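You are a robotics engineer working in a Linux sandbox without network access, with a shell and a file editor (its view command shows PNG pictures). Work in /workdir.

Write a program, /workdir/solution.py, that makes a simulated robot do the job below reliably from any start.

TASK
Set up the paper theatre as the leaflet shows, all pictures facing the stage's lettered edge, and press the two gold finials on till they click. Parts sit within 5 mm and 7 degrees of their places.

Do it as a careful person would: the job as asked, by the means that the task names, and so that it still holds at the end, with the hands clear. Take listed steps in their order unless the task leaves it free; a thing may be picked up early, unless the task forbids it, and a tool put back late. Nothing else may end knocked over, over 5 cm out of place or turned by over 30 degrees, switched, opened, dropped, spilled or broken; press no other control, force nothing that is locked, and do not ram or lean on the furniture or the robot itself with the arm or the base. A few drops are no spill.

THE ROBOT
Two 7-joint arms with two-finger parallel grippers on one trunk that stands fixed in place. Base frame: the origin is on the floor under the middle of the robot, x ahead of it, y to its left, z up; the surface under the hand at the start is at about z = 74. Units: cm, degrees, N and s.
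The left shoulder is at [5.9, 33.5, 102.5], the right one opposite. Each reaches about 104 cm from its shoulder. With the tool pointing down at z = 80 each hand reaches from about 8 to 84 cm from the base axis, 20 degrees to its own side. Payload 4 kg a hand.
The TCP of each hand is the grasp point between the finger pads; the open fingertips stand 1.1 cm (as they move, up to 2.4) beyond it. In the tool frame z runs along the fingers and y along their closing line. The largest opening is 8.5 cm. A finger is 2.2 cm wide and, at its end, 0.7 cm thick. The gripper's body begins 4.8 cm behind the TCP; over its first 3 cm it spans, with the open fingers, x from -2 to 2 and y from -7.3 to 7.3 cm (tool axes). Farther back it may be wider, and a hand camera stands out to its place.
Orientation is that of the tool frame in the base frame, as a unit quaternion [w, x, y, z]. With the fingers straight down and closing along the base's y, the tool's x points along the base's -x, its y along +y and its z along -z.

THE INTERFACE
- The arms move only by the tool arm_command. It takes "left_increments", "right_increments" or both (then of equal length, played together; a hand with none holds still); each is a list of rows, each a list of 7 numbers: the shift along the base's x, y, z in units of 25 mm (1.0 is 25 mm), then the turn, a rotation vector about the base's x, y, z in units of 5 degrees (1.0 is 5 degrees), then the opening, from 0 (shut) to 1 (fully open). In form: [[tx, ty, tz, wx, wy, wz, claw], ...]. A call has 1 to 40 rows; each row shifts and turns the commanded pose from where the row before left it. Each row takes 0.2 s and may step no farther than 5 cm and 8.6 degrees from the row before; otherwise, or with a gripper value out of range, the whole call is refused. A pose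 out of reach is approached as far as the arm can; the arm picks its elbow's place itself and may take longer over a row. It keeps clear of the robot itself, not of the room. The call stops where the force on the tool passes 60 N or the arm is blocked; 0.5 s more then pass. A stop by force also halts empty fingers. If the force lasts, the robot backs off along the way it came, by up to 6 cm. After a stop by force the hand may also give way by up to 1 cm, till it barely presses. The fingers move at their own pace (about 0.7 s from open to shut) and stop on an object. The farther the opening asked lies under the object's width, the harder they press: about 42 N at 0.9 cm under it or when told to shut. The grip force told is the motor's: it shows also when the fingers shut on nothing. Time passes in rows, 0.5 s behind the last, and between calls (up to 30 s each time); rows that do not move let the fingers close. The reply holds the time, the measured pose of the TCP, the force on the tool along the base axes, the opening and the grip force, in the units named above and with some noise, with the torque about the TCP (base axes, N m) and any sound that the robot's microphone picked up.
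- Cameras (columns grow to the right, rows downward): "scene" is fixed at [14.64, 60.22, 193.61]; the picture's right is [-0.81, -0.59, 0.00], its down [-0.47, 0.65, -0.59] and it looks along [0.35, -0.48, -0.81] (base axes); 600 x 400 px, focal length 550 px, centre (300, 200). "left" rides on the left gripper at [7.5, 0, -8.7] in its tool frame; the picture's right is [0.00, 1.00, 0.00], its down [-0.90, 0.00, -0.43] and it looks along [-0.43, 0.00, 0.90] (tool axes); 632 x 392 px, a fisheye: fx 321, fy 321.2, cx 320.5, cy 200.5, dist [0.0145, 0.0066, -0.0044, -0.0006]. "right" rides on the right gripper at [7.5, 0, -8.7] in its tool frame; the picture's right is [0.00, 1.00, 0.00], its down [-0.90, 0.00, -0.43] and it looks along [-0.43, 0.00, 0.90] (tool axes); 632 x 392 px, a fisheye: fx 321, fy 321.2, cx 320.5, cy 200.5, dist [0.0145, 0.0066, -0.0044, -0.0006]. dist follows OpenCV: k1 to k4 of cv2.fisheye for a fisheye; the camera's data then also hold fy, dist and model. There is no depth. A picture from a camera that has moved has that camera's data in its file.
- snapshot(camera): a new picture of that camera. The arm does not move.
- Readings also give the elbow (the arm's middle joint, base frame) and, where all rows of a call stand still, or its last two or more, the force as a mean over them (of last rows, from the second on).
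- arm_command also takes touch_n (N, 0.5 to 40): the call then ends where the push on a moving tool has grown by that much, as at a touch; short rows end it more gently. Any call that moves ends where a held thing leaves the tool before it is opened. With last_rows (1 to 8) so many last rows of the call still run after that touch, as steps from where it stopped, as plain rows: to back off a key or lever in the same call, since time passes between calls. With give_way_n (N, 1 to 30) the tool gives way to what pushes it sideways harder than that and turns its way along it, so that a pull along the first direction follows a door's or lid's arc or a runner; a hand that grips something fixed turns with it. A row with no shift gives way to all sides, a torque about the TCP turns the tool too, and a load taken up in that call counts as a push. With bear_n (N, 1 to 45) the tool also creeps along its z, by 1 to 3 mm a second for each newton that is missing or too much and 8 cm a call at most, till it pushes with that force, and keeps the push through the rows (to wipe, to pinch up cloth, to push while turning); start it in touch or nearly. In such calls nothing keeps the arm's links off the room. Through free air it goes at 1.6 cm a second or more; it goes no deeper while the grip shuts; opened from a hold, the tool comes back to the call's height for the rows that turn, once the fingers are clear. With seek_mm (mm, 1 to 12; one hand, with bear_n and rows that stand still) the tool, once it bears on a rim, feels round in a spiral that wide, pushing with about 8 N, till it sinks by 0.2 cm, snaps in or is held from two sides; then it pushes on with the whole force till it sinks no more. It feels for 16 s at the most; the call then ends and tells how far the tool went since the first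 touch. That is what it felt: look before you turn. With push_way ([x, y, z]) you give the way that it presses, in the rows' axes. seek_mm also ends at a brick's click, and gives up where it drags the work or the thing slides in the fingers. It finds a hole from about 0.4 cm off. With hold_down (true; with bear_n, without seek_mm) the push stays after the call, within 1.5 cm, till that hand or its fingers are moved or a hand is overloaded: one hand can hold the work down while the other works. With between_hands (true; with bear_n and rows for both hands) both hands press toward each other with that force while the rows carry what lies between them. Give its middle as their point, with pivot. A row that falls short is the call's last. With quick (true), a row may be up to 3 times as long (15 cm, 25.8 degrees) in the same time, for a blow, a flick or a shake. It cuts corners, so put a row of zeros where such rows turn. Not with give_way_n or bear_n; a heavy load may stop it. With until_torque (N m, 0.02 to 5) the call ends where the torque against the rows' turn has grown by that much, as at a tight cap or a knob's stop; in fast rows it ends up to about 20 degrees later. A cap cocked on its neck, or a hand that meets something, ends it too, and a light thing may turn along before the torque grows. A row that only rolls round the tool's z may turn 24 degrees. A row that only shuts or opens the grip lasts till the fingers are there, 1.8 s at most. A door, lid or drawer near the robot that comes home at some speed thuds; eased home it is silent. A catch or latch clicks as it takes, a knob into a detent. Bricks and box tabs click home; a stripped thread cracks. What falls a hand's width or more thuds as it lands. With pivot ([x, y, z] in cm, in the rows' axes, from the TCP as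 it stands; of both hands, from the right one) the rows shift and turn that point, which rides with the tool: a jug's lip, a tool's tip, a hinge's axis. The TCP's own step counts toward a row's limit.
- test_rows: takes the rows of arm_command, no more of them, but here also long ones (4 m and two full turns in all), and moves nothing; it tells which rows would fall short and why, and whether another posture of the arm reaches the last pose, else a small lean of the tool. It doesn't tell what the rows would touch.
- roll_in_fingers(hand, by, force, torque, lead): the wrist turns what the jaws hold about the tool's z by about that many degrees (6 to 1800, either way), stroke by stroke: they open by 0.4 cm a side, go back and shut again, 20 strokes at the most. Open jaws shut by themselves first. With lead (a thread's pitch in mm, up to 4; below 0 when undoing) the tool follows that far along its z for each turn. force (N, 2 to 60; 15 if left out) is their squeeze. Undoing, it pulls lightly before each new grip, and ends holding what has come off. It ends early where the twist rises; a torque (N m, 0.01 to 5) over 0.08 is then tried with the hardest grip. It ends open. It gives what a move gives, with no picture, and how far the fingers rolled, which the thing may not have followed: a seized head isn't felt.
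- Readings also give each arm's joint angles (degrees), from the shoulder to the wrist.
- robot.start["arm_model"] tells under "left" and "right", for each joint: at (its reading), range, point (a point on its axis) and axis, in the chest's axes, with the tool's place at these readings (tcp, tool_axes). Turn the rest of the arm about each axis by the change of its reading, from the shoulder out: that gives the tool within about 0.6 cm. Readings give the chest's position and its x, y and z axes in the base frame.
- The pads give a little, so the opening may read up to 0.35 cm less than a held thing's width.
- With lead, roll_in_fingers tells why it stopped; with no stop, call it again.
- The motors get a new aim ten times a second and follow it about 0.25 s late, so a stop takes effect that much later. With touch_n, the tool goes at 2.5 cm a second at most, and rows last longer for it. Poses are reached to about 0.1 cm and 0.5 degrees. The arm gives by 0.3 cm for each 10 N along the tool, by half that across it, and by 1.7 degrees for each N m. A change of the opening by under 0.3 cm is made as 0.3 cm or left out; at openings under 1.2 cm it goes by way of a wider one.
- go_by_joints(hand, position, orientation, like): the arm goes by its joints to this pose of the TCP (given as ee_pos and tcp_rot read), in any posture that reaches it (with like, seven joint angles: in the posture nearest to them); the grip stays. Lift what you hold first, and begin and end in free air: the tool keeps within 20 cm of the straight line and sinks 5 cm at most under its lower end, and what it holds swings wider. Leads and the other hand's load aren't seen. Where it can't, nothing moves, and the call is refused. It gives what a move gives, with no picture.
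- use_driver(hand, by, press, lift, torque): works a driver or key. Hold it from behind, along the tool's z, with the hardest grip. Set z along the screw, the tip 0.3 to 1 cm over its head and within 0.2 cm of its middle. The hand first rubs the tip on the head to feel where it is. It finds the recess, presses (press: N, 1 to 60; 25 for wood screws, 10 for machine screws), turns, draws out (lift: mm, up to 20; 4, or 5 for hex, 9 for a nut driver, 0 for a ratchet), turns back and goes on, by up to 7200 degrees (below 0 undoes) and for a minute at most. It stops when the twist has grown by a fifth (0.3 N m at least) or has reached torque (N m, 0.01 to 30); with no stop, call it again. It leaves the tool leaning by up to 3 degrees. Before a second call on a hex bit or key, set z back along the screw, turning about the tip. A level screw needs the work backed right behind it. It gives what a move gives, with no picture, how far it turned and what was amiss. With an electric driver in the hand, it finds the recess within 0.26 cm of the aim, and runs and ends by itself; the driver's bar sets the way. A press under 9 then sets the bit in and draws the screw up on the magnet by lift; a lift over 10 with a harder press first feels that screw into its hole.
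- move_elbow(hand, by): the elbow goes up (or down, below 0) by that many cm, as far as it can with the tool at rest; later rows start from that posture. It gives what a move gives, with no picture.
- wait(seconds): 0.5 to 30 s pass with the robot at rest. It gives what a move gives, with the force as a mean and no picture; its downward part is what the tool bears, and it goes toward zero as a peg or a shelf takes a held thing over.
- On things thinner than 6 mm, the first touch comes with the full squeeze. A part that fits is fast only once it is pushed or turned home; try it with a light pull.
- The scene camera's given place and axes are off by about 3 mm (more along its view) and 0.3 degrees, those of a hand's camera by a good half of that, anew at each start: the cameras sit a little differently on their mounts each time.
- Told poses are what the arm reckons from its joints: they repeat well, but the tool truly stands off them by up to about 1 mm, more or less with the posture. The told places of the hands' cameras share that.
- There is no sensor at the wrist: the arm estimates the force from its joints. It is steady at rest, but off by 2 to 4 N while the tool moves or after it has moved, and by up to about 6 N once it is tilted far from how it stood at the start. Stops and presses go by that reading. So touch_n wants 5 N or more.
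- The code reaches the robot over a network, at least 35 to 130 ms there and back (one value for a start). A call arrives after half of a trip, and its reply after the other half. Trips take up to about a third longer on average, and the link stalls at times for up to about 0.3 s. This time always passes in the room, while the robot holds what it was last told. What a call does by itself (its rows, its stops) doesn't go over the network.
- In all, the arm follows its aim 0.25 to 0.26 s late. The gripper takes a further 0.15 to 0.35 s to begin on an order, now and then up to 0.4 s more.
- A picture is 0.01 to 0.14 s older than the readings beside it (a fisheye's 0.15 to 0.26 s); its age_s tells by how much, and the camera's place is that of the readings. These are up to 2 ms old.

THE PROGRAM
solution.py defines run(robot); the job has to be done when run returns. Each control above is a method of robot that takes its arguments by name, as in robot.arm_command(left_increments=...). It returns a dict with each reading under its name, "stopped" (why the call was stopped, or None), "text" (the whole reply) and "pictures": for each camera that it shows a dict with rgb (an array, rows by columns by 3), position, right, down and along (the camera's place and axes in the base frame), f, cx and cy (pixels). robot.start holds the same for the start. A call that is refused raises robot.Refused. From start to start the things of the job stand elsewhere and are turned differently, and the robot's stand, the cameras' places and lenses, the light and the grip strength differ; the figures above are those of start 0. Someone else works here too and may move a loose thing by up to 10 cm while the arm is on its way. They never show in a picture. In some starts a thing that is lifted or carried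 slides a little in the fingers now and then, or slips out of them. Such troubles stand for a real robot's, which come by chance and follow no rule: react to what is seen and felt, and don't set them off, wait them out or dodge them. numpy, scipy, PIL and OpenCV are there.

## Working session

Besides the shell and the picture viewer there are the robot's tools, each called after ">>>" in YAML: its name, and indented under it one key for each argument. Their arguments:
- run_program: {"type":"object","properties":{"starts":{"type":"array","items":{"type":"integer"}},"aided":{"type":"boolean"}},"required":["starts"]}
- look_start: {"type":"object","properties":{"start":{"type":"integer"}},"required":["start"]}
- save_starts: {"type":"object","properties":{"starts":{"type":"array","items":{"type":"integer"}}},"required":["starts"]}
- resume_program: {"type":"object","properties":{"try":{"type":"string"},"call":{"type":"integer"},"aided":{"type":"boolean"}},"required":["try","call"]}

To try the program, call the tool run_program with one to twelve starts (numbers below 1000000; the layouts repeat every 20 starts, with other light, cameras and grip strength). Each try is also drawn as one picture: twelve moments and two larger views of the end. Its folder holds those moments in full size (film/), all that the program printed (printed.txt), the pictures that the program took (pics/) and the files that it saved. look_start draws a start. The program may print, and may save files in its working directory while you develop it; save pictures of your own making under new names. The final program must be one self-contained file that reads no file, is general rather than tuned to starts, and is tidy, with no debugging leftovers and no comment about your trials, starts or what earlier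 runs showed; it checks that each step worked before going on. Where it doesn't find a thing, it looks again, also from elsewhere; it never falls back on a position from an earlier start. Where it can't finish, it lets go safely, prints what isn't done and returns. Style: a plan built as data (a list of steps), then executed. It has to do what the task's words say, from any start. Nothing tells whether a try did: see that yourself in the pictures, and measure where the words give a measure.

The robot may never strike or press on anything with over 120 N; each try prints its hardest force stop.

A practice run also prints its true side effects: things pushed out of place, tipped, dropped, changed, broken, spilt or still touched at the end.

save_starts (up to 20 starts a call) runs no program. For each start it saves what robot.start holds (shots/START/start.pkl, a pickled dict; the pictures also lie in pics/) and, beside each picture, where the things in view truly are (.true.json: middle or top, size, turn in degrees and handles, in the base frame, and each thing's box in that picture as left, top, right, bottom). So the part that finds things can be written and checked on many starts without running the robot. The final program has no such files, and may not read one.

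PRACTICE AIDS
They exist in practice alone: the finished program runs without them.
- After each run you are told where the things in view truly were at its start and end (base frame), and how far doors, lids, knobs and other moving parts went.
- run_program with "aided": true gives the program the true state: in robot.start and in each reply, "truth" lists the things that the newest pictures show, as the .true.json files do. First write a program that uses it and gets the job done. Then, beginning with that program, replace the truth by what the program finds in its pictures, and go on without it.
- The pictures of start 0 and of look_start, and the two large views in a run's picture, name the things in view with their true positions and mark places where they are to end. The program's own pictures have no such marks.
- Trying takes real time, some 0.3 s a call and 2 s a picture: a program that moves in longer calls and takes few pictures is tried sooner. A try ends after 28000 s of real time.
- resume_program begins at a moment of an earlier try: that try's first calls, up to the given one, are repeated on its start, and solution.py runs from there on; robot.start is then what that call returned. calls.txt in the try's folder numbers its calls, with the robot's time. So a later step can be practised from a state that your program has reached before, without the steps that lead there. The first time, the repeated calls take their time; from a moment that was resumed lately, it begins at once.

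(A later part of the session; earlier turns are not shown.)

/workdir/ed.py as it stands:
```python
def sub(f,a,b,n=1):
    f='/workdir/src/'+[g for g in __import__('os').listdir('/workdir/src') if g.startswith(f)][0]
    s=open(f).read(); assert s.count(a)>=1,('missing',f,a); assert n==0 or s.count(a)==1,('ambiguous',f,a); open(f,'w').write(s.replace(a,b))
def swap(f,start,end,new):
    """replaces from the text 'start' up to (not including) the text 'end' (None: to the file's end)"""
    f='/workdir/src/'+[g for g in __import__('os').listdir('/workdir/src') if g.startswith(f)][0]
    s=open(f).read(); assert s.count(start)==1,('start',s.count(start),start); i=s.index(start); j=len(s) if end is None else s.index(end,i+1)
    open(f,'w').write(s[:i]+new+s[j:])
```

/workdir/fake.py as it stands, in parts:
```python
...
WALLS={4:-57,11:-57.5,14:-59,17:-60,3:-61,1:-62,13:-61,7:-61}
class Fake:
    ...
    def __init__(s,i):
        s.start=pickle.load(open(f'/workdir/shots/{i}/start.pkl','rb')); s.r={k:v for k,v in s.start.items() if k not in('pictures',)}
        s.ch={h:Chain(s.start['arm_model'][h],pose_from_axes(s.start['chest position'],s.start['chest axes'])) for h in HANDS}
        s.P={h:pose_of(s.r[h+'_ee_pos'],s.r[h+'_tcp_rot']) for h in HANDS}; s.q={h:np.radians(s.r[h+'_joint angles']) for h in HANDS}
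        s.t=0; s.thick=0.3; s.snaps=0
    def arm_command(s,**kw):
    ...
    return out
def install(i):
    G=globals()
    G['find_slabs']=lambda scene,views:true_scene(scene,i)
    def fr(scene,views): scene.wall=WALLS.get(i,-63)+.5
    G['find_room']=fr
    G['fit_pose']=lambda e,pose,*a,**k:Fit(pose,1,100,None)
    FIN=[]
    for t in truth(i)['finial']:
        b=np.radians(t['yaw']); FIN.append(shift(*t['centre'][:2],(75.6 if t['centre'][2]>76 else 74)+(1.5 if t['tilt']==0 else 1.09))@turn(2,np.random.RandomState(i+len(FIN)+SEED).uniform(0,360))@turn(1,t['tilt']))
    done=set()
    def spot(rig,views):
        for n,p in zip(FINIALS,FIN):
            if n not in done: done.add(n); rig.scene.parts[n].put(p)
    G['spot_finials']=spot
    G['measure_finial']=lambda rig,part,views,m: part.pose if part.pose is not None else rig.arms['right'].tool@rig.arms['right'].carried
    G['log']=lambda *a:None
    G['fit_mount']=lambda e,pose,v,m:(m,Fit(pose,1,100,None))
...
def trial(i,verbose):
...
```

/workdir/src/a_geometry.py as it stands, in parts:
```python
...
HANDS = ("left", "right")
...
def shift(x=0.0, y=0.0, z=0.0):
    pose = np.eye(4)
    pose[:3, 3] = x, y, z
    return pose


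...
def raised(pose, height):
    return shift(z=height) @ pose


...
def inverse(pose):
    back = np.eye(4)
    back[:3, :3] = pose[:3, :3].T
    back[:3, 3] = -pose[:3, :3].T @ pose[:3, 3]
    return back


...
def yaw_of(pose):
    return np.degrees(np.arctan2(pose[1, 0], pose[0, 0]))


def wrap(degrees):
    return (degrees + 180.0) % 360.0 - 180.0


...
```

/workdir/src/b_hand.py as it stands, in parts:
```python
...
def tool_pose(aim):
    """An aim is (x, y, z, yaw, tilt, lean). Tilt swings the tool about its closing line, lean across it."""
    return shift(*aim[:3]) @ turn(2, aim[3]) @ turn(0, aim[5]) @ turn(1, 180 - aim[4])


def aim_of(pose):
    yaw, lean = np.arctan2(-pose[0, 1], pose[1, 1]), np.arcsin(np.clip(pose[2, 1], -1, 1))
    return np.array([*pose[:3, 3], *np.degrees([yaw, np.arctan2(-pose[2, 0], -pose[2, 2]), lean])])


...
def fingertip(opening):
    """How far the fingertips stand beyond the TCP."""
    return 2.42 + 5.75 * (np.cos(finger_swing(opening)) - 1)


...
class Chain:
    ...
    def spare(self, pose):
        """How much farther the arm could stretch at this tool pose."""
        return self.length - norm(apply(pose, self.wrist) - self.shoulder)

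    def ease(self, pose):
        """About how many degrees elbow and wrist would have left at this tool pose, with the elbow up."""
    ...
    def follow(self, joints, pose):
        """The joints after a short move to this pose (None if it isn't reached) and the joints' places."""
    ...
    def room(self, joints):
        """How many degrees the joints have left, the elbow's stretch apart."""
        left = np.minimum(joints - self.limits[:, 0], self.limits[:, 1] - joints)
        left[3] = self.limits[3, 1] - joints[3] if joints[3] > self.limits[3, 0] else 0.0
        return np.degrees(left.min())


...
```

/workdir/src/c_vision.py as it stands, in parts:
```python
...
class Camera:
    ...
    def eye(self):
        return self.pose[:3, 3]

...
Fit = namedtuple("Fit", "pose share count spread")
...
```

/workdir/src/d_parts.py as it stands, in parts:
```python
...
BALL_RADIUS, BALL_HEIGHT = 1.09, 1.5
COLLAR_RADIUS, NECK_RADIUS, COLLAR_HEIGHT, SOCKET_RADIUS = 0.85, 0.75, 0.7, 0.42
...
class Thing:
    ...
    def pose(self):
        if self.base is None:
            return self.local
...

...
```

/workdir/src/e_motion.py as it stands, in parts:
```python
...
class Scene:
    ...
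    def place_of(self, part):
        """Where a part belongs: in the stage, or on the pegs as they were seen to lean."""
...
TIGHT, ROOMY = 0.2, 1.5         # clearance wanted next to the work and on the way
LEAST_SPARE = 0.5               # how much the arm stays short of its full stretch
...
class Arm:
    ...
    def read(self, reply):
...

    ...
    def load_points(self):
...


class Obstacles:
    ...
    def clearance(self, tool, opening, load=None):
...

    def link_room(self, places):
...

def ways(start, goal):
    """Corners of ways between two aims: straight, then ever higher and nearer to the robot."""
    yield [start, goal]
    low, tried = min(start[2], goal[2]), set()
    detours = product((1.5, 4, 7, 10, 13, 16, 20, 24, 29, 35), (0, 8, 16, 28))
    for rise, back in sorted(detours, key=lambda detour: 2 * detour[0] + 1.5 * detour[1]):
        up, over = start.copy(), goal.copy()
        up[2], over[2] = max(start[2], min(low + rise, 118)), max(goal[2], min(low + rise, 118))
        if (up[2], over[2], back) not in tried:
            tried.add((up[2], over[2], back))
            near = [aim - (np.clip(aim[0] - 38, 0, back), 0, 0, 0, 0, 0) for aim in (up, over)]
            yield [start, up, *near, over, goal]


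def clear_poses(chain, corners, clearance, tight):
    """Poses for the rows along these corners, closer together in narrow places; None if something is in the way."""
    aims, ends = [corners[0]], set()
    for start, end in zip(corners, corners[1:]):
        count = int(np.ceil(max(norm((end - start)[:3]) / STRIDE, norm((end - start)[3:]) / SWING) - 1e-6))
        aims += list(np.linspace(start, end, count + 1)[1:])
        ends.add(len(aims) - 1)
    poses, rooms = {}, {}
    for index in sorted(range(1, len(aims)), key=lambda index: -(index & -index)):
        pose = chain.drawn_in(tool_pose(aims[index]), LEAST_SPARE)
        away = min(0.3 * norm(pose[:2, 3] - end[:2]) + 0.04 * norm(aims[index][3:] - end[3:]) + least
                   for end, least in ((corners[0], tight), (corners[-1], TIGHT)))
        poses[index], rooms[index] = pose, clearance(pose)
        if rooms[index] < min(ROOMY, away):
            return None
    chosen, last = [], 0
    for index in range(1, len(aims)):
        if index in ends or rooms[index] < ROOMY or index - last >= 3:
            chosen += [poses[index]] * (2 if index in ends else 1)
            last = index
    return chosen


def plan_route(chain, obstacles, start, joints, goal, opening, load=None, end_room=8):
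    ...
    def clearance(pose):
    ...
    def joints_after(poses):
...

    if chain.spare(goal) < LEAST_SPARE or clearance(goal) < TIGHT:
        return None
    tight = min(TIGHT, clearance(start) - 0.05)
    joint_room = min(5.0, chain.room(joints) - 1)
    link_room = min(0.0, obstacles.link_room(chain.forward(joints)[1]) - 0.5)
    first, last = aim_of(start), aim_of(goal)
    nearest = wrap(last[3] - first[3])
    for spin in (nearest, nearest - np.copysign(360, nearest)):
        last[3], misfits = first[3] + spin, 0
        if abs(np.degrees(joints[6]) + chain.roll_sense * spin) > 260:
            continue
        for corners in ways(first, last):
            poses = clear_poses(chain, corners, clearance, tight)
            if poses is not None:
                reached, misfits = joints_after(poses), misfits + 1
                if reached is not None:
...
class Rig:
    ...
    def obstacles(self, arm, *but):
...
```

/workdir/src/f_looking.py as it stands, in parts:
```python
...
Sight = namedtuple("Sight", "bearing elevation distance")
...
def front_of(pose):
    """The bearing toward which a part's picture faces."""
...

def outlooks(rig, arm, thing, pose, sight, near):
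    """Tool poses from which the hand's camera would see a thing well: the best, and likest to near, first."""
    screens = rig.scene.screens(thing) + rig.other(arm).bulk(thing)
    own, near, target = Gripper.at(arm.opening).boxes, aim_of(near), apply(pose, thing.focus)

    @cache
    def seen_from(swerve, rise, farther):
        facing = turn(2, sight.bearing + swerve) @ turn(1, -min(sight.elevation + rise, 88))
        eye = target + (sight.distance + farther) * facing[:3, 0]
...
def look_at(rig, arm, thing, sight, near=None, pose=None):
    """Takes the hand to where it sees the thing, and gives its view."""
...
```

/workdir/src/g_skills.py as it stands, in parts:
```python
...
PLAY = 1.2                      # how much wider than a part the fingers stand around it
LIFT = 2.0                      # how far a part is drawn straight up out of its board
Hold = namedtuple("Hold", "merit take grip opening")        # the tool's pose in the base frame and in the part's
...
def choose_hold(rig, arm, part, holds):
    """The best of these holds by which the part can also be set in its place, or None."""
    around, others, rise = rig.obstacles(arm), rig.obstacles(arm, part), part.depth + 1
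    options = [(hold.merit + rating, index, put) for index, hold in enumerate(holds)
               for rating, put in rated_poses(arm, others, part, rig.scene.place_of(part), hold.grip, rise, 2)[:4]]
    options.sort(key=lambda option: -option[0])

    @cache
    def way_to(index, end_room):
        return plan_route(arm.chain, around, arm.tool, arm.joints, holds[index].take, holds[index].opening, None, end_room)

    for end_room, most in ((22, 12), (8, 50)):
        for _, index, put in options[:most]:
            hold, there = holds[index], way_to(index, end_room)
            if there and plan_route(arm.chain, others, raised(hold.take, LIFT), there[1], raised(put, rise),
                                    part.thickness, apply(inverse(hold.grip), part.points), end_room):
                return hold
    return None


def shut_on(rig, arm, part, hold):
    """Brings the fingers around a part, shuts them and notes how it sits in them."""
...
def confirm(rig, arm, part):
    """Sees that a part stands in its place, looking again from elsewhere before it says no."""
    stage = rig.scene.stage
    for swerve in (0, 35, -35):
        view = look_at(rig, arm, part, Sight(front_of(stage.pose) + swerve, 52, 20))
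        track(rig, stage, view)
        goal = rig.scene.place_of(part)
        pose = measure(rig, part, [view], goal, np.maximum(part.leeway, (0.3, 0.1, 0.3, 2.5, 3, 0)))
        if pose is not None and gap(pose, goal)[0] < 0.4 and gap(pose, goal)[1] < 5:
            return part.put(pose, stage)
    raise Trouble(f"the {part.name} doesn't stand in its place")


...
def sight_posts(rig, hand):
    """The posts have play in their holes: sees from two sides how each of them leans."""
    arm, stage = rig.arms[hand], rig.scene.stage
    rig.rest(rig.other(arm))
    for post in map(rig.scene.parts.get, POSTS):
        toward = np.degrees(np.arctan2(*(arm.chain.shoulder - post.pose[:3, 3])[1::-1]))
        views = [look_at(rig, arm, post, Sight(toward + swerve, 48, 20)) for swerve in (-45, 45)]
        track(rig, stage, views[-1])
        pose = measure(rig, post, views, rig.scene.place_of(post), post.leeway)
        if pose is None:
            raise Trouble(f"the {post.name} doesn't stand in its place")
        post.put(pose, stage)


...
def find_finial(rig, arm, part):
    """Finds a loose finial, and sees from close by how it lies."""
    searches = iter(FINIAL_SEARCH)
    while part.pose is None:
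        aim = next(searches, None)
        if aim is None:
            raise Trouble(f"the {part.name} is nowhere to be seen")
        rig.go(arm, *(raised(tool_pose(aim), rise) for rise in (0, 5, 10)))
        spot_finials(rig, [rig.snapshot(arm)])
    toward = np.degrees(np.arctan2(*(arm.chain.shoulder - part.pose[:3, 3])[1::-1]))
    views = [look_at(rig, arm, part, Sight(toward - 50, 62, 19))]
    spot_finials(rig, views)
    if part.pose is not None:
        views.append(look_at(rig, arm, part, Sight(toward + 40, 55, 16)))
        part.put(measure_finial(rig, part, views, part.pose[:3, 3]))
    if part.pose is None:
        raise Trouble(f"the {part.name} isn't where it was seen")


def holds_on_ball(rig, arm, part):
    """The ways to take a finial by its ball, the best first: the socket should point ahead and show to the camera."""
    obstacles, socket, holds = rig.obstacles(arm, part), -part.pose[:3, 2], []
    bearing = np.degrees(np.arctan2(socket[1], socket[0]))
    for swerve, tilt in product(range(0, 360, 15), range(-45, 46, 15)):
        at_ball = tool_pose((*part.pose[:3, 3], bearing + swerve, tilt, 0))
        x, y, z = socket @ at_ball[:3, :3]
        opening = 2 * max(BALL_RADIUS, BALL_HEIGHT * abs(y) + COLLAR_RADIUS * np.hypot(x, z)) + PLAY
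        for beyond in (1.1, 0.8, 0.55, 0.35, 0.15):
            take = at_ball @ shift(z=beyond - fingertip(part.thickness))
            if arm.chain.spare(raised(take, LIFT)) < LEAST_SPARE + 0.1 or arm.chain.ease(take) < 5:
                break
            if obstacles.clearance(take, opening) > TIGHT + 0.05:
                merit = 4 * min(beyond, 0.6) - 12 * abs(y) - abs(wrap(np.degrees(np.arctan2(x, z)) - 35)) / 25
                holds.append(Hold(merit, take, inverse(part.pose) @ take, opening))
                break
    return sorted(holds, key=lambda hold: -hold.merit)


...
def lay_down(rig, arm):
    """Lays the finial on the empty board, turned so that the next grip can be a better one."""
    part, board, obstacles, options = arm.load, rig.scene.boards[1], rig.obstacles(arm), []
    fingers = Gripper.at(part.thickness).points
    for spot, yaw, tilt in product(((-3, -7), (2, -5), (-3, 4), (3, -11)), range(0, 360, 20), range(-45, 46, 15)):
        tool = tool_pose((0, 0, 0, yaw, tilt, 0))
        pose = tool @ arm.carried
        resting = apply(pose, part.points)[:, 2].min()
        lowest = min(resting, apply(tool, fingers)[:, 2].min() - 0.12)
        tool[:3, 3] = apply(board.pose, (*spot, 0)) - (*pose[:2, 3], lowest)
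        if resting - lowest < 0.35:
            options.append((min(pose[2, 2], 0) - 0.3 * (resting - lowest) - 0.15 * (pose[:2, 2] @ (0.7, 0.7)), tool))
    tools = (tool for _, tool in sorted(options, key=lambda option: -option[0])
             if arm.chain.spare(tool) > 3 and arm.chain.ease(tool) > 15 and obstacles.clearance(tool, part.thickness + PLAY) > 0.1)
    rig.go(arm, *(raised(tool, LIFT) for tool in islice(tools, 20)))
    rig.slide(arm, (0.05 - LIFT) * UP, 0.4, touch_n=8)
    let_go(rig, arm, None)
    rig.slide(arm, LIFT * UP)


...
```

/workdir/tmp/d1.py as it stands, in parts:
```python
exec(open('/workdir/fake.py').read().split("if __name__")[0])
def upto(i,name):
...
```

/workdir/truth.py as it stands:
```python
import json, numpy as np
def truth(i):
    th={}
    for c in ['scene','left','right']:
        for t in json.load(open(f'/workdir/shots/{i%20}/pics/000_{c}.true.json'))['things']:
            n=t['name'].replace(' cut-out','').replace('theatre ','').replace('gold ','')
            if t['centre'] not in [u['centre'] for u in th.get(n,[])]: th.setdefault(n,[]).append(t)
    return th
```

```bash
cd /workdir && cat > tmp/e.py <<'E'
from ed import *
swap('e','def ways(','def clear_poses','''def ways(start, goal, upright):
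    """Corners of ways between two aims, ever higher and nearer to the robot; upright ones travel with the tool plumb."""
    if not upright:
        yield [start, goal]
    low, tried = min(start[2], goal[2]), set()
    detours = product((1.5, 4, 7, 10, 13, 16, 20, 24, 29, 35), (0, 8, 16, 28))
    for rise, back in sorted(detours, key=lambda detour: 2 * detour[0] + 1.5 * detour[1]):
        up, over = start.copy(), goal.copy()
        up[2], over[2] = max(start[2], min(low + rise, 118)), max(goal[2], min(low + rise, 118))
        if (up[2], over[2], back) not in tried:
            tried.add((up[2], over[2], back))
            near = [(aim - (np.clip(aim[0] - 38, 0, back), 0, 0, 0, 0, 0)) * (1, 1, 1, 1, not upright, not upright)
                    for aim in (up, over)]
            yield [start, up, *near, over, goal]


''')
swap('e','    for spin in (nearest','    return None\n\n\n# ---','''    tilted = max(abs(first[4]), abs(last[4])) > 25
    for spin, upright in product((nearest, nearest - np.copysign(360, nearest)), (False, True) if tilted else (False,)):
        last[3], misfits = first[3] + spin, 0
        if abs(np.degrees(joints[6]) + chain.roll_sense * spin) > 260:
            continue
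        for corners in ways(first, last, upright):
            poses = clear_poses(chain, corners, clearance, tight)
            if poses is not None:
                reached, misfits = joints_after(poses), misfits + 1
                if reached is not None:
                    return poses, reached
                if misfits >= 3:
                    break
''')
sub('g','- 0.15 * (pose[:2, 2] @ (0.7, 0.7))','+ 0.15 * (pose[:2, 2] @ (0.8, -0.6))')
swap('g','    for swerve, tilt in product(range(0, 360, 15), range(-45, 46, 15)):','    return sorted(holds','''    for swerve, tilt in product(range(0, 360, 12), range(-45, 46, 15)):
        at_ball = tool_pose((*part.pose[:3, 3], bearing + swerve, tilt, 0))
        if arm.chain.spare(raised(at_ball, LIFT + 2)) < LEAST_SPARE + 0.1 or arm.chain.ease(at_ball) < 10:
            continue
        x, y, z = socket @ at_ball[:3, :3]
        opening = 2 * max(BALL_RADIUS, BALL_HEIGHT * abs(y) + COLLAR_RADIUS * np.hypot(x, z)) + PLAY
        for beyond, aside in ((1.1, 0), (0.8, 0), (0.55, 0), (0.35, 0), (0.5, 0.55), (0.5, -0.55), (0.2, 0)):
            take = at_ball @ shift(aside, 0, beyond - fingertip(part.thickness))
            if obstacles.clearance(take, opening) > TIGHT + 0.03:
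                merit = 4 * min(beyond, 0.6) - 2 * abs(aside) - 12 * abs(y) - abs(wrap(np.degrees(np.arctan2(x, z)) - 35)) / 20
                holds.append(Hold(merit, take, inverse(part.pose) @ take, opening))
                break
''')
sub('f','''def outlooks(''','''def toward_arm(arm, pose):
    """The bearing from a pose to the arm's shoulder."""
    x, y, _ = arm.chain.shoulder - pose[:3, 3]
    return np.degrees(np.arctan2(y, x))


def outlooks(''')
sub('g','''        toward = np.degrees(np.arctan2(*(arm.chain.shoulder - post.pose[:3, 3])[1::-1]))
        views = [look_at(rig, arm, post, Sight(toward + swerve, 48, 20)) for swerve in (-45, 45)]''','''        views = [look_at(rig, arm, post, Sight(toward_arm(arm, post.pose) + swerve, 48, 20)) for swerve in (-45, 45)]''')
sub('g','''    toward = np.degrees(np.arctan2(*(arm.chain.shoulder - part.pose[:3, 3])[1::-1]))
''','''    toward = toward_arm(arm, part.pose)
''')
sub('g','''    for swerve in (0, 35, -35):
        view = look_at(rig, arm, part, Sight(front_of(stage.pose) + swerve, 52, 20))''','''    bearing = front_of(stage.pose) if isinstance(part, CutOut) else toward_arm(arm, part.pose)
    for swerve in (0, 35, -35):
        view = look_at(rig, arm, part, Sight(bearing + swerve, 52, 20))''')
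s=open('/workdir/fake.py').read()
s=s.replace("""    def fr(scene,views): scene.wall=WALLS.get(i,-63)+.5
""","""    def fr(scene,views):
        G['fit_pose']=_fit; _room(scene,views); G['fit_pose']=lambda e,pose,*a,**k:Fit(pose,1,100,None)
        scene.wall=WALLS.get(i,-63)+.5
        if scene.leaflet.pose is None: print('no leaflet')
""").replace("def install(i):","_room,_fit=find_room,fit_pose\ndef install(i):")
s=s.replace("""{h:np.radians(s.r[h+'_joint angles']) for h in HANDS}
""","""{h:np.radians(s.r[h+'_joint angles']) for h in HANDS}
""")
open('/workdir/fake.py','w').write(s)
E
PYTHONPATH=$PYTHONPATH:/workdir python3 tmp/e.py
cat > both.sh <<'E'
#!/bin/bash
# both.sh v|q : fake planning on all 20 layouts, two processes
cd /workdir; export OMP_NUM_THREADS=1
python3 fake.py $1 0 1 2 3 4 5 6 7 8 9 > tmp/o1.txt 2>&1 &
python3 fake.py $1 10 11 12 13 14 15 16 17 18 19 > tmp/o2.txt 2>&1; wait; cat tmp/o1.txt tmp/o2.txt
E
chmod +x both.sh; FIRST=16 ./both.sh v | grep -v 'cali\|surv' | sed 's/pres right//;s/spare//g;s/room//g' | tr -s ' ' | cut -c1-180
```

```text
 91 cpu 3.1 first finial take [ 77.6 -31.7 78.5 -162.4 -15. 0. ] grip z0.3 9.2 0.43 | put [48.8 6.6 94.5 -4. 80. 0. ] 29.4 0.76 J [ 79. 50. 9. 109. 96. 70. 20.]
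 lay [ 66.5 -51.7 78.7 78.1 -30. -0. ] 160.0 -> [ 56.5 -28.9 80.3 -60. 30. 0. ] 112.0
 lay [ 57.7 -30.3 80.3 -39.4 -30. -0. ] 112.0 -> [ 57. -29.7 80.6 -40. -0. 0. ] 82.0
 190 cpu 8.6 second finial take [ 57.7 -30.3 78.3 140. 30. 0. ] grip z1.1 9.5 0.29 | put [ 74.1 4.8 95.3 178.8 -52.2 -0. ] 13.9 0.75 J [ 61. 52. 41. 75. 11. 21. -56.]
start 0: robot 190 s, cpu 12 s, snaps 43 elbows 0 lays 2 []
 lay [ 50.4 -26.2 80.5 150.1 -15. -0. ] 95.0 -> [ 55.2 -33.9 80.6 -40. -0. 0. ] 80.0
 lay [ 55.9 -34.5 80.3 -40. -30. -0. ] 80.0 -> [ 55.9 -34.5 80.3 -40. -30. -0. ] 80.0
 lay [ 55.9 -34.5 80.3 -40. -30. -0. ] 80.0 -> [ 55.9 -34.5 80.3 -40. -30. -0. ] 80.0
 lay [ 55.9 -34.5 80.3 -40. -30. 0. ] 80.0 -> [ 55.9 -34.5 80.3 -40. -30. 0. ] 80.0
 126 cpu 51.6 first finial take [ 55.9 -34.5 78.3 -40. -30. 0. ] grip z1.2 10.7 0.32 | put [ 55.9 -34.5 78.3 -40. -30. 0. ] 10.7 0.32 J [-17. 62. -14. 63. -4. 82. 149.]
 170 cpu 1.7 second finial take [ 71.4 -18.5 76.9 157. -15. 0. ] grip z0.8 12.5 0.43 | put [ 51.1 -11.4 95. 87. 65. -0. ] 29.0 0.36 J [ 7. 42. 23. 108. -79. 85. -31.]
start 1: robot 170 s, cpu 54 s, snaps 36 elbows 0 lays 4 []
 lay [ 49.8 -37.2 80.3 157. 0. 0. ] 95.0 -> [ 53.9 -32.1 80.3 -40. 15. 0. ] 80.0
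 107 cpu 17.2 first finial take [ 55.2 -33.2 78.1 -40. -45. 0. ] grip z1.5 5.9 0.24 | put [ 75.2 -7.8 95.7 -17. 35. 0. ] 9.9 0.63 J [ 23. 48. -16. 62. 47. 55. 109.]
 155 cpu 3.3 second finial take [ 65.1 -24.6 78.3 -161.7 0. 0. ] grip z-0.1 13.2 0.38 | put [ 51.4 -15.3 94.1 73. 95. -0. ] 33.7 0.30 J [-19. 61. -2. 116. -89. 94. -2.]
start 2: robot 155 s, cpu 21 s, snaps 40 elbows 0 lays 1 []
 92 cpu 26.3 first finial take [ 51.4 -22. 78.5 18.3 -15. 0. ] grip z-0.6 18.1 0.43 | put [ 39.8 1.5 93.6 147. -110. 0. ] 18.3 0.19 J [ 95. 79. 27. 85. 60. 96. -152.]
 lay [ 57.5 -35. 80.6 -11.9 -30. -0. ] 95.0 -> [ 58.3 -29.5 80.7 -40. -15. -0. ] 80.0
 166 cpu 19.2 second finial take [ 59. -30.1 78.3 140. 30. 0. ] grip z1.2 8.0 0.32 | put [ 62.2 11.6 95.4 -168. -50. -0. ] 19.9 0.57 J [ 76. 46. 45. 90. -1. 12. -40.]
start 3: robot 166 s, cpu 46 s, snaps 40 elbows 1 lays 1 []
 101 cpu 5.6 first finial take [ 52.2 -39.6 78.3 -11.9 0. 0. ] grip z-0.1 26.2 0.38 | put [ 51.8 15. 94.1 -18. 95. 0. ] 12.1 0.73 J [81. 72. 14. 69. 82. 87. 40.]
 147 cpu 2.5 second finial take [ 62.2 -21.3 78.3 79.9 -30. 0. ] grip z0.8 8.3 0.27 | put [77. 5.1 95. 87. 65. 0. ] 2.7 0.36 J [ 15. 72. 27. 34. -93. 82. -80.]
start 4: robot 147 s, cpu 9 s, snaps 37 elbows 0 lays 0 []
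 lay [ 71.7 -27.2 80.3 79.9 -30. -0. ] 95.0 -> [ 58.9 -30.8 80.5 -40. -15. 0. ] 80.0
 lay [ 59.2 -31. 80.3 -40. -30. 0. ] 80.0 -> [ 59.2 -31. 80.3 -40. -30. 0. ] 80.0
 lay [ 59.2 -31. 80.3 -40. -30. 0. ] 80.0 -> [ 59.2 -31. 80.3 -40. -30. 0. ] 80.0
 lay [ 59.2 -31. 80.3 -40. -30. 0. ] 80.0 -> [ 59.2 -31. 80.3 -40. -30. 0. ] 80.0
 141 cpu 21.5 first finial take [ 59.2 -31. 78.3 -40. -30. 0. ] grip z1.2 7.6 0.32 | put [ 59.2 -31. 78.3 -40. -30. 0. ] 7.6 0.32 J [-25. 75. -53. 53. 29. 90. 126.]
 186 cpu 9.4 second finial take [ 61.8 -35.2 78.5 -38.6 -15. 0. ] grip z0.3 10.5 0.43 | put [ 44.2 -11.4 94.5 -27. 80. 0. ] 35.8 0.34 J [ 51. 53. -30. 120. 85. 105. 8.]
start 5: robot 186 s, cpu 32 s, snaps 36 elbows 0 lays 4 []
 94 cpu 3.6 first finial take [ 59.9 -21.7 78.3 -38.6 -30. 0. ] grip z0.8 7.3 0.27 | put [ 64.4 13.1 95. -10. 65. 0. ] 13.2 0.36 J [61. 55. 5. 72. 77. 56. 62.]
 143 cpu 1.9 second finial take [ 66.5 -46.2 78.5 27.5 -15. 0. ] grip z0.3 4.9 0.43 | put [ 67.9 -13.9 94.5 80. 80. 0. ] 15.8 0.62 J [-10. 60. 2. 78. -84. 85. -42.]
start 6: robot 143 s, cpu 6 s, snaps 37 elbows 0 lays 0 []
 lay [ 74.4 -46.6 79.1 87.5 -15. 0. ] 128.0 -> [ 57.2 -30.4 80.3 40. 30. -0. ] 99.0
 128 cpu 11.9 first finial take [ 59.1 -29.6 78.3 -3.7 -30. 0. ] grip z0.6 4.8 0.26 | put [ 53.6 -14.8 94.8 74.7 69. -0. ] 32.3 0.73 J [ -5. 41. 12. 114. -85. 78. -26.]
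 179 cpu 5.0 second finial take [ 53.8 -27.4 78.1 -45.6 -45. 0. ] grip z1.3 9.5 0.31 | put [ 55.6 12.1 95.5 -22. 50. 0. ] 11.1 0.58 J [ 53. 53. -22. 65. 70. 79. 67.]
start 7: robot 179 s, cpu 18 s, snaps 40 elbows 0 lays 1 []
 90 cpu 3.3 first finial take [ 49.9 -46.8 78.5 -45.6 -15. 0. ] grip z0.4 19.9 0.43 | put [ 73.1 -14. 94.6 93. 77. -0. ] 3.8 0.36 J [-13. 75. -14. 38. -61. 91. -67.]
 137 cpu 5.3 second finial take [ 59.7 -19.3 76.9 108. 30. 0. ] grip z1.4 14.7 0.39 | put [ 47.8 -6.8 95.6 -12.7 30. -0. ] 28.5 0.82 J [ 20. 26. -39. 106. 57. 55. 78.]
start 8: robot 137 s, cpu 9 s, snaps 37 elbows 0 lays 0 []
no leaflet
 lay [ 70.5 -24. 80.3 3.7 -0. 0. ] 95.0 -> [ 57. -32.1 80.3 -40. 15. -0. ] 80.0
 111 cpu 24.4 first finial take [ 58.3 -33.2 78.1 -40. -45. 0. ] grip z1.5 2.8 0.24 | put [73.7 -4.1 95.7 58. 35. -0. ] 10.5 0.63 J [ 19. 46. 12. 64. -44. 52. -112.]
 158 cpu 12.7 second finial take [ 49.7 -28. 78.5 -82.3 -15. 0. ] grip z0.3 28.1 0.43 | put [ 50.6 -13.9 94.5 -32. 80. 0. ] 33.0 0.32 J [ 43. 53. -28. 115. 91. 102. 14.]
start 9: robot 158 s, cpu 38 s, snaps 40 elbows 0 lays 1 []
no leaflet
 lay [ 74.8 -32.4 80.3 -82.3 -30. 0. ] 95.0 -> [ 53.5 -30.3 80.5 -40. -15. 0. ] 80.0
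 107 cpu 13.0 first finial take [ 53.8 -30.6 78.3 140. 30. 0. ] grip z1.2 13.2 0.32 | put [ 71.5 -9.8 95.4 166. -50. -0. ] 20.2 0.57 J [ 62. 47. 49. 90. 6. 18. -55.]
 159 cpu 4.2 second finial take [ 55.8 -30.4 78.3 64.9 -30. 0. ] grip z0.8 14.4 0.27 | put [ 46.4 -9.8 95. -29. 65. 0. ] 32.5 0.49 J [ 47. 41. -29. 114. 80. 87. 25.]
start 10: robot 159 s, cpu 18 s, snaps 40 elbows 0 lays 1 []
 89 cpu 2.3 first finial take [ 69.5 -18.2 78.5 64.9 -15. 0. ] grip z0.3 2.5 0.43 | put [ 58.5 -11.9 94.5 89. 80. 0. ] 20.5 0.76 J [-12. 56. -3. 89. -75. 85. -34.]
 143 cpu 6.1 second finial take [ 62.1 -20.7 78.3 55.5 -30. 0. ] grip z0.8 3.6 0.27 | put [ 57.4 15.4 95. -16. 65. 0. ] 11.5 0.36 J [ 61. 57. -11. 67. 80. 76. 59.]
start 11: robot 143 s, cpu 9 s, snaps 37 elbows 0 lays 0 []
 lay [ 60.3 -31. 80.3 55.5 -30. 0. ] 95.0 -> [ 57.2 -32.3 80.5 -40. -15. 0. ] 80.0
 lay [ 57.5 -32.6 80.3 -40. -30. -0. ] 80.0 -> [ 57.5 -32.6 80.3 -40. -30. -0. ] 80.0
 lay [ 57.5 -32.6 80.3 -40. -30. 0. ] 80.0 -> [ 57.5 -32.6 80.3 -40. -30. 0. ] 80.0
 lay [ 57.5 -32.6 80.3 -40. -30. -0. ] 80.0 -> [ 57.5 -32.6 80.3 -40. -30. -0. ] 80.0
 133 cpu 53.8 first finial take [ 57.5 -32.6 78.3 -40. -30. 0. ] grip z1.2 9.3 0.32 | put [ 57.5 -32.6 78.3 -40. -30. -0. ] 9.3 0.32 J [-14. 64. -13. 59. -5. 83. 147.]
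 173 cpu 1.5 second finial take [ 71.1 -28.4 78.1 -80. -45. 0. ] grip z1.3 2.6 0.31 | put [ 44.8 -8.9 95.5 -52. 50. 0. ] 22.1 0.64 J [62. 37. 3. 94. 45. 77. 47.]
start 12: robot 173 s, cpu 56 s, snaps 36 elbows 0 lays 4 []
 lay [ 60.1 -17.7 78.7 -80. -30. 0. ] 90.0 -> [ 55.1 -32. 80.3 -40. -30. -0. ] 90.0
 lay [ 55.1 -32. 80.3 -40. -30. 0. ] 90.0 -> [ 55.1 -32. 80.3 -40. -30. 0. ] 90.0
 133 cpu 31.5 first finial take [ 55.5 -32.4 78.2 -40. -45. 0. ] grip z1.4 5.7 0.36 | put [ 77.2 -4.4 95.7 -19. 45. 0. ] 9.4 0.27 J [ 22. 54. -30. 60. 74. 62. 91.]
 176 cpu 20.7 second finial take [ 64.3 -27.6 78.5 -175. -15. 0. ] grip z0.3 22.3 0.43 | put [ 53.9 -11.5 94.5 86. 80. -0. ] 26.6 0.33 J [-27. 56. -25. 102. -68. 67. -30.]
start 13: robot 176 s, cpu 53 s, snaps 43 elbows 0 lays 2 []
 85 cpu 13.7 first finial take [ 58.3 -28.6 78.5 5. 15. 0. ] grip z0.3 28.5 0.43 | put [ 55.5 -12.1 94.5 -72. -80. 0. ] 14.1 0.62 J [-25. 68. -36. 72. -40. 83. 126.]
 lay [ 86.9 -35.1 79. -30.4 30. 0. ] 90.0 -> [ 56.5 -26.9 80.7 -40. 30. -0. ] 90.0
 150 cpu 6.9 second finial take [ 57.4 -28.5 78.2 -64. -45. 0. ] grip z1.4 10.7 0.36 | put [ 52.2 14.9 95.7 -12. 45. 0. ] 13.2 0.58 J [71. 46. 12. 72. 42. 58. 83.]
start 14: robot 150 s, cpu 21 s, snaps 40 elbows 0 lays 1 []
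 87 cpu 17.2 first finial take [ 78.9 -37.3 78.5 -54.4 15. 0. ] grip z-0.6 4.7 0.43 | put [ 47.9 -0.1 93.6 -6. 110. 0. ] 30.2 0.40 J [ 76. 74. 8. 111. 99. 103. -6.]
 lay [ 52. -36.5 80.3 80.4 -30. 0. ] 95.0 -> [ 58.6 -35.6 80.5 -40. -15. -0. ] 80.0
 lay [ 58.9 -35.9 80.3 -40. -30. 0. ] 80.0 -> [ 58.9 -35.9 80.3 -40. -30. 0. ] 80.0
 lay [ 58.9 -35.9 80.3 -40. -30. -0. ] 80.0 -> [ 58.9 -35.9 80.3 -40. -30. -0. ] 80.0
 lay [ 58.9 -35.9 80.3 -40. -30. -0. ] 80.0 -> [ 58.9 -35.9 80.3 -40. -30. -0. ] 80.0
 178 cpu 14.9 second finial take [ 58.9 -35.9 78.3 -40. -30. 0. ] grip z1.2 7.3 0.32 | put [ 58.9 -35.9 78.3 -40. -30. -0. ] 7.3 0.32 J [-10. 65. 3. 53. -16. 89. 156.]
start 15: robot 178 s, cpu 33 s, snaps 36 elbows 0 lays 4 []
 89 cpu 19.0 first finial take [ 64.6 -22.7 78.5 80.4 -15. 0. ] grip z0.3 10.3 0.43 | put [ 53.7 -16.9 94.5 92. 80. 0. ] 22.6 0.76 J [ -7. 55. 16. 94. -76. 101. -26.]
 137 cpu 4.9 second finial take [ 48.9 -23.7 78.3 106.1 -30. 0. ] grip z0.8 27.4 0.27 | put [ 51.1 10.3 95. -13. 65. 0. ] 20.0 0.36 J [66. 48. -7. 89. 80. 72. 47.]
start 16: robot 137 s, cpu 25 s, snaps 37 elbows 0 lays 0 []
 lay [ 66. -23.6 80.3 106.1 -30. 0. ] 95.0 -> [ 54.8 -31.5 80.5 -40. -15. -0. ] 80.0
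 122 cpu 5.6 first finial take [ 55.1 -31.8 78.3 140. 30. 0. ] grip z1.2 11.6 0.32 | put [ 74. -7.2 95.4 174. -50. -0. ] 18.8 0.85 J [ 52. 44. 35. 87. 27. 15. -65.]
 166 cpu 21.7 second finial take [ 67.4 -44.1 78.3 -125.9 0. 0. ] grip z-0.1 10.6 0.38 | put [49. -4.5 94.1 -6. 95. 0. ] 37.3 0.73 J [ 61. 62. -10. 124. 107. 105. -3.]
start 17: robot 166 s, cpu 28 s, snaps 40 elbows 0 lays 1 []
 87 cpu 13.9 first finial take [ 46.7 -29.4 77. -125.9 0. 0. ] grip z0.9 32.2 0.51 | put [ 65.2 -15.7 95.1 89. 80. -0. ] 13.4 0.46 J [ 0. 64. 26. 72. -92. 107. -44.]
 136 cpu 15.0 second finial take [ 56.9 -29.3 78.5 35.1 -15. 0. ] grip z0.3 15.0 0.43 | put [ 39.7 -6.1 94.5 -31. 80. 0. ] 29.6 0.62 J [ 86. 50. 9. 110. 64. 82. 22.]
start 18: robot 136 s, cpu 30 s, snaps 37 elbows 0 lays 0 []
no leaflet
 91 cpu 3.9 first finial take [ 56.3 -28.3 78.3 35.1 -30. 0. ] grip z0.8 8.8 0.27 | put [ 52.9 -15.7 95. 84. 65. 0. ] 27.8 0.83 J [ -2. 42. 18. 105. -75. 83. -32.]
 139 cpu 3.6 second finial take [ 66.5 -38.8 78.5 -148.3 -15. 0. ] grip z0.3 18.5 0.43 | put [ 54. 11.5 94.5 -21. 80. 0. ] 14.2 0.33 J [ 63. 63. -14. 74. 91. 93. 44.]
start 19: robot 139 s, cpu 8 s, snaps 37 elbows 0 lays 0 []
```

```bash
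cd /workdir && cat > tmp/d3.py <<'E'
import sys; sys.argv=['x','q',*sys.argv[1:]]
src=open('/workdir/fake.py').read().split("if __name__")[0]; exec(src)
def explain(rig,arm,part):
    ob=rig.obstacles(arm); rise=part.depth+5.5
    print('from',aim_of(arm.tool),np.degrees(arm.joints).round(),'place',rig.scene.place_of(part)[:3,3],'stage yaw',yaw_of(rig.scene.stage.pose))
    for var,_ in part.variants:
        tool=rig.scene.place_of(part)@var@inverse(arm.carried)
        s=f"{aim_of(tool)} spare {arm.chain.spare(tool):.0f} ease {arm.chain.ease(tool):.0f} clear {ob.clearance(tool,3.4):.2f}"
        if arm.chain.spare(tool)>1 and arm.chain.ease(tool)>0:
            first,last=aim_of(arm.tool),aim_of(raised(tool,rise)); n=wrap(last[3]-first[3])
            for spin in (n,n-np.copysign(360,n)):
              for up in (False,True):
                last[3]=first[3]+spin; why='blocked'
                for c in ways(first,last,up):
                    P=clear_poses(arm.chain,c,lambda p:ob.clearance(p,arm.opening,arm.load_points()),.1)
                    if P is None: continue
                    q=arm.joints; why='OK'
                    for p in P:
                        b,(q,pl)=q,arm.chain.follow(q,p)
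                        if q is None: why='ik'; break
                        if arm.chain.room(q)<5: why='J%d'%(1+np.argmin(np.minimum(q-arm.chain.limits[:,0],arm.chain.limits[:,1]-q)+np.eye(7)[3]*(q[3]<1))); break
                        if ob.link_room(pl)<0: why='link'; break
                        if np.degrees(abs(q[4]-b[4]))>11: why='rate'; break
                    break
                s+=' '+why
        print('  ',s)
    sys.exit()
_b=bring_to_peg; N=[0]
def bring_to_peg(rig,arm):
    r=_b(rig,arm)
    if r is None:
        N[0]+=1
        if N[0]==int(sys.argv[3]): explain(rig,arm,arm.load)
    return r
trial(int(sys.argv[2]),False)
E
FIRST=16 OMP_NUM_THREADS=1 python3 tmp/d3.py 1 2; FIRST=16 OMP_NUM_THREADS=1 python3 tmp/d3.py 5 2
```

```text
   lay [ 50.4 -26.2  80.5 150.1 -15.   -0. ] 95.0 -> [ 55.2 -33.9  80.6 -40.   -0.    0. ] 80.0
from [ 55.9 -34.5  80.3 -40.  -30.   -0. ] [-17.  61. -14.  62.  -3.  83. 148.] place [75.7 -4.6 94.3] stage yaw 12.0
   [74.3 -4.9 95.5 12.  50.   0. ] spare 21 ease 6 clear -2.60 OK OK OK J7
   [74.4 -5.2 95.5 27.  50.   0. ] spare 21 ease -1 clear -0.15
   [74.6 -5.5 95.5 42.  50.   0. ] spare 19 ease 16 clear -0.05 J7 J7 J6 rate
   [74.9 -5.8 95.5 57.  50.   0. ] spare 15 ease 34 clear 0.09 J7 J7 OK OK
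   [75.2 -5.9 95.5 72.  50.   0. ] spare 10 ease 52 clear -0.07 J7 J7 OK OK
   [75.6 -6.  95.5 87.  50.   0. ] spare 4 ease 39 clear -0.08 J7 J7 J6 OK
   [ 76.   -6.   95.5 102.   50.    0. ] spare -3 ease 14 clear 0.18
   [ 76.3  -5.8  95.5 117.   50.    0. ] spare -9 ease 4 clear 0.47
   [ 76.6  -5.6  95.5 132.   50.    0. ] spare -15 ease -5 clear 0.56
   [ 76.8  -5.3  95.5 147.   50.    0. ] spare -19 ease -13 clear 0.56
   [ 77.   -5.   95.5 162.   50.    0. ] spare -23 ease -20 clear 0.56
   [ 77.1  -4.7  95.5 177.   50.    0. ] spare -26 ease -26 clear 0.80
   [  77.    -4.3   95.5 -168.    50.     0. ] spare -28 ease -29 clear 0.88
   [  76.9   -3.9   95.5 -153.    50.     0. ] spare -28 ease -30 clear 0.80
   [  76.7   -3.6   95.5 -138.    50.     0. ] spare -27 ease -28 clear 0.56
   [  76.4   -3.4   95.5 -123.    50.     0. ] spare -25 ease -23 clear 0.56
   [  76.1   -3.2   95.5 -108.    50.     0. ] spare -21 ease -16 clear 0.56
   [ 75.7  -3.2  95.5 -93.   50.    0. ] spare -17 ease -8 clear 0.47
   [ 75.4  -3.2  95.5 -78.   50.    0. ] spare -11 ease 0 clear 0.18
   [ 75.   -3.3  95.5 -63.   50.    0. ] spare -5 ease 10 clear -0.08
   [ 74.7  -3.5  95.5 -48.   50.    0. ] spare 1 ease 28 clear -0.07 OK OK J7 J7
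   [ 74.5  -3.8  95.5 -33.   50.    0. ] spare 8 ease 51 clear 0.09 OK OK J7 J7
   [ 74.3  -4.1  95.5 -18.   50.    0. ] spare 13 ease 41 clear -0.05 OK OK J7 J7
   [74.2 -4.5 95.5 -3.  50.   0. ] spare 18 ease 23 clear -0.15 OK OK J7 J7
   lay [ 71.7 -27.2  80.3  79.9 -30.   -0. ] 95.0 -> [ 58.9 -30.8  80.5 -40.  -15.    0. ] 80.0
from [ 59.2 -31.   80.3 -40.  -30.    0. ] [-24.  72. -50.  53.  25.  91. 128.] place [69.6 -4.5 94.3] stage yaw 18.0
   [68.3 -4.9 95.5 18.  50.  -0. ] spare 26 ease 3 clear -2.60 OK rate J6 J7
   [68.4 -5.3 95.5 33.  50.  -0. ] spare 26 ease 5 clear -0.15 OK J7 J6 J6
   [68.7 -5.6 95.5 48.  50.  -0. ] spare 24 ease 21 clear -0.05 OK J7 J6 OK
   [69.  -5.8 95.5 63.  50.  -0. ] spare 19 ease 37 clear 0.09 J7 J7 J6 OK
   [69.3 -5.9 95.5 78.  50.  -0. ] spare 13 ease 54 clear -0.07 J7 J7 J6 OK
   [69.7 -5.9 95.5 93.  50.  -0. ] spare 7 ease 39 clear -0.08 J7 J7 OK OK
   [ 70.1  -5.8  95.5 108.   50.   -0. ] spare 0 ease 15 clear 0.18
   [ 70.4  -5.7  95.5 123.   50.   -0. ] spare -6 ease 0 clear 0.47
   [ 70.7  -5.4  95.5 138.   50.   -0. ] spare -11 ease -8 clear 0.56
   [ 70.9  -5.1  95.5 153.   50.   -0. ] spare -15 ease -16 clear 0.56
   [ 71.   -4.8  95.5 168.   50.   -0. ] spare -19 ease -23 clear 0.56
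   [  71.    -4.4   95.5 -177.    50.    -0. ] spare -21 ease -28 clear 0.80
   [  71.    -4.1   95.5 -162.    50.    -0. ] spare -23 ease -30 clear 0.88
   [  70.8   -3.7   95.5 -147.    50.    -0. ] spare -22 ease -30 clear 0.80
   [  70.6   -3.5   95.5 -132.    50.    -0. ] spare -21 ease -27 clear 0.56
   [  70.3   -3.2   95.5 -117.    50.    -0. ] spare -19 ease -22 clear 0.56
   [  69.9   -3.1   95.5 -102.    50.    -0. ] spare -15 ease -15 clear 0.56
   [ 69.5  -3.1  95.5 -87.   50.   -0. ] spare -10 ease -7 clear 0.47
   [ 69.2  -3.2  95.5 -72.   50.   -0. ] spare -5 ease 2 clear 0.18
   [ 68.8  -3.3  95.5 -57.   50.   -0. ] spare 1 ease 20 clear -0.08 OK OK J7 J7
   [ 68.6  -3.6  95.5 -42.   50.   -0. ] spare 8 ease 42 clear -0.07 OK OK J7 J7
   [ 68.4  -3.9  95.5 -27.   50.   -0. ] spare 14 ease 51 clear 0.09 OK OK J7 J7
   [ 68.2  -4.2  95.5 -12.   50.   -0. ] spare 20 ease 35 clear -0.05 OK OK J7 J7
   [68.2 -4.6 95.5  3.  50.  -0. ] spare 24 ease 18 clear -0.15 OK rate J7 J7
```

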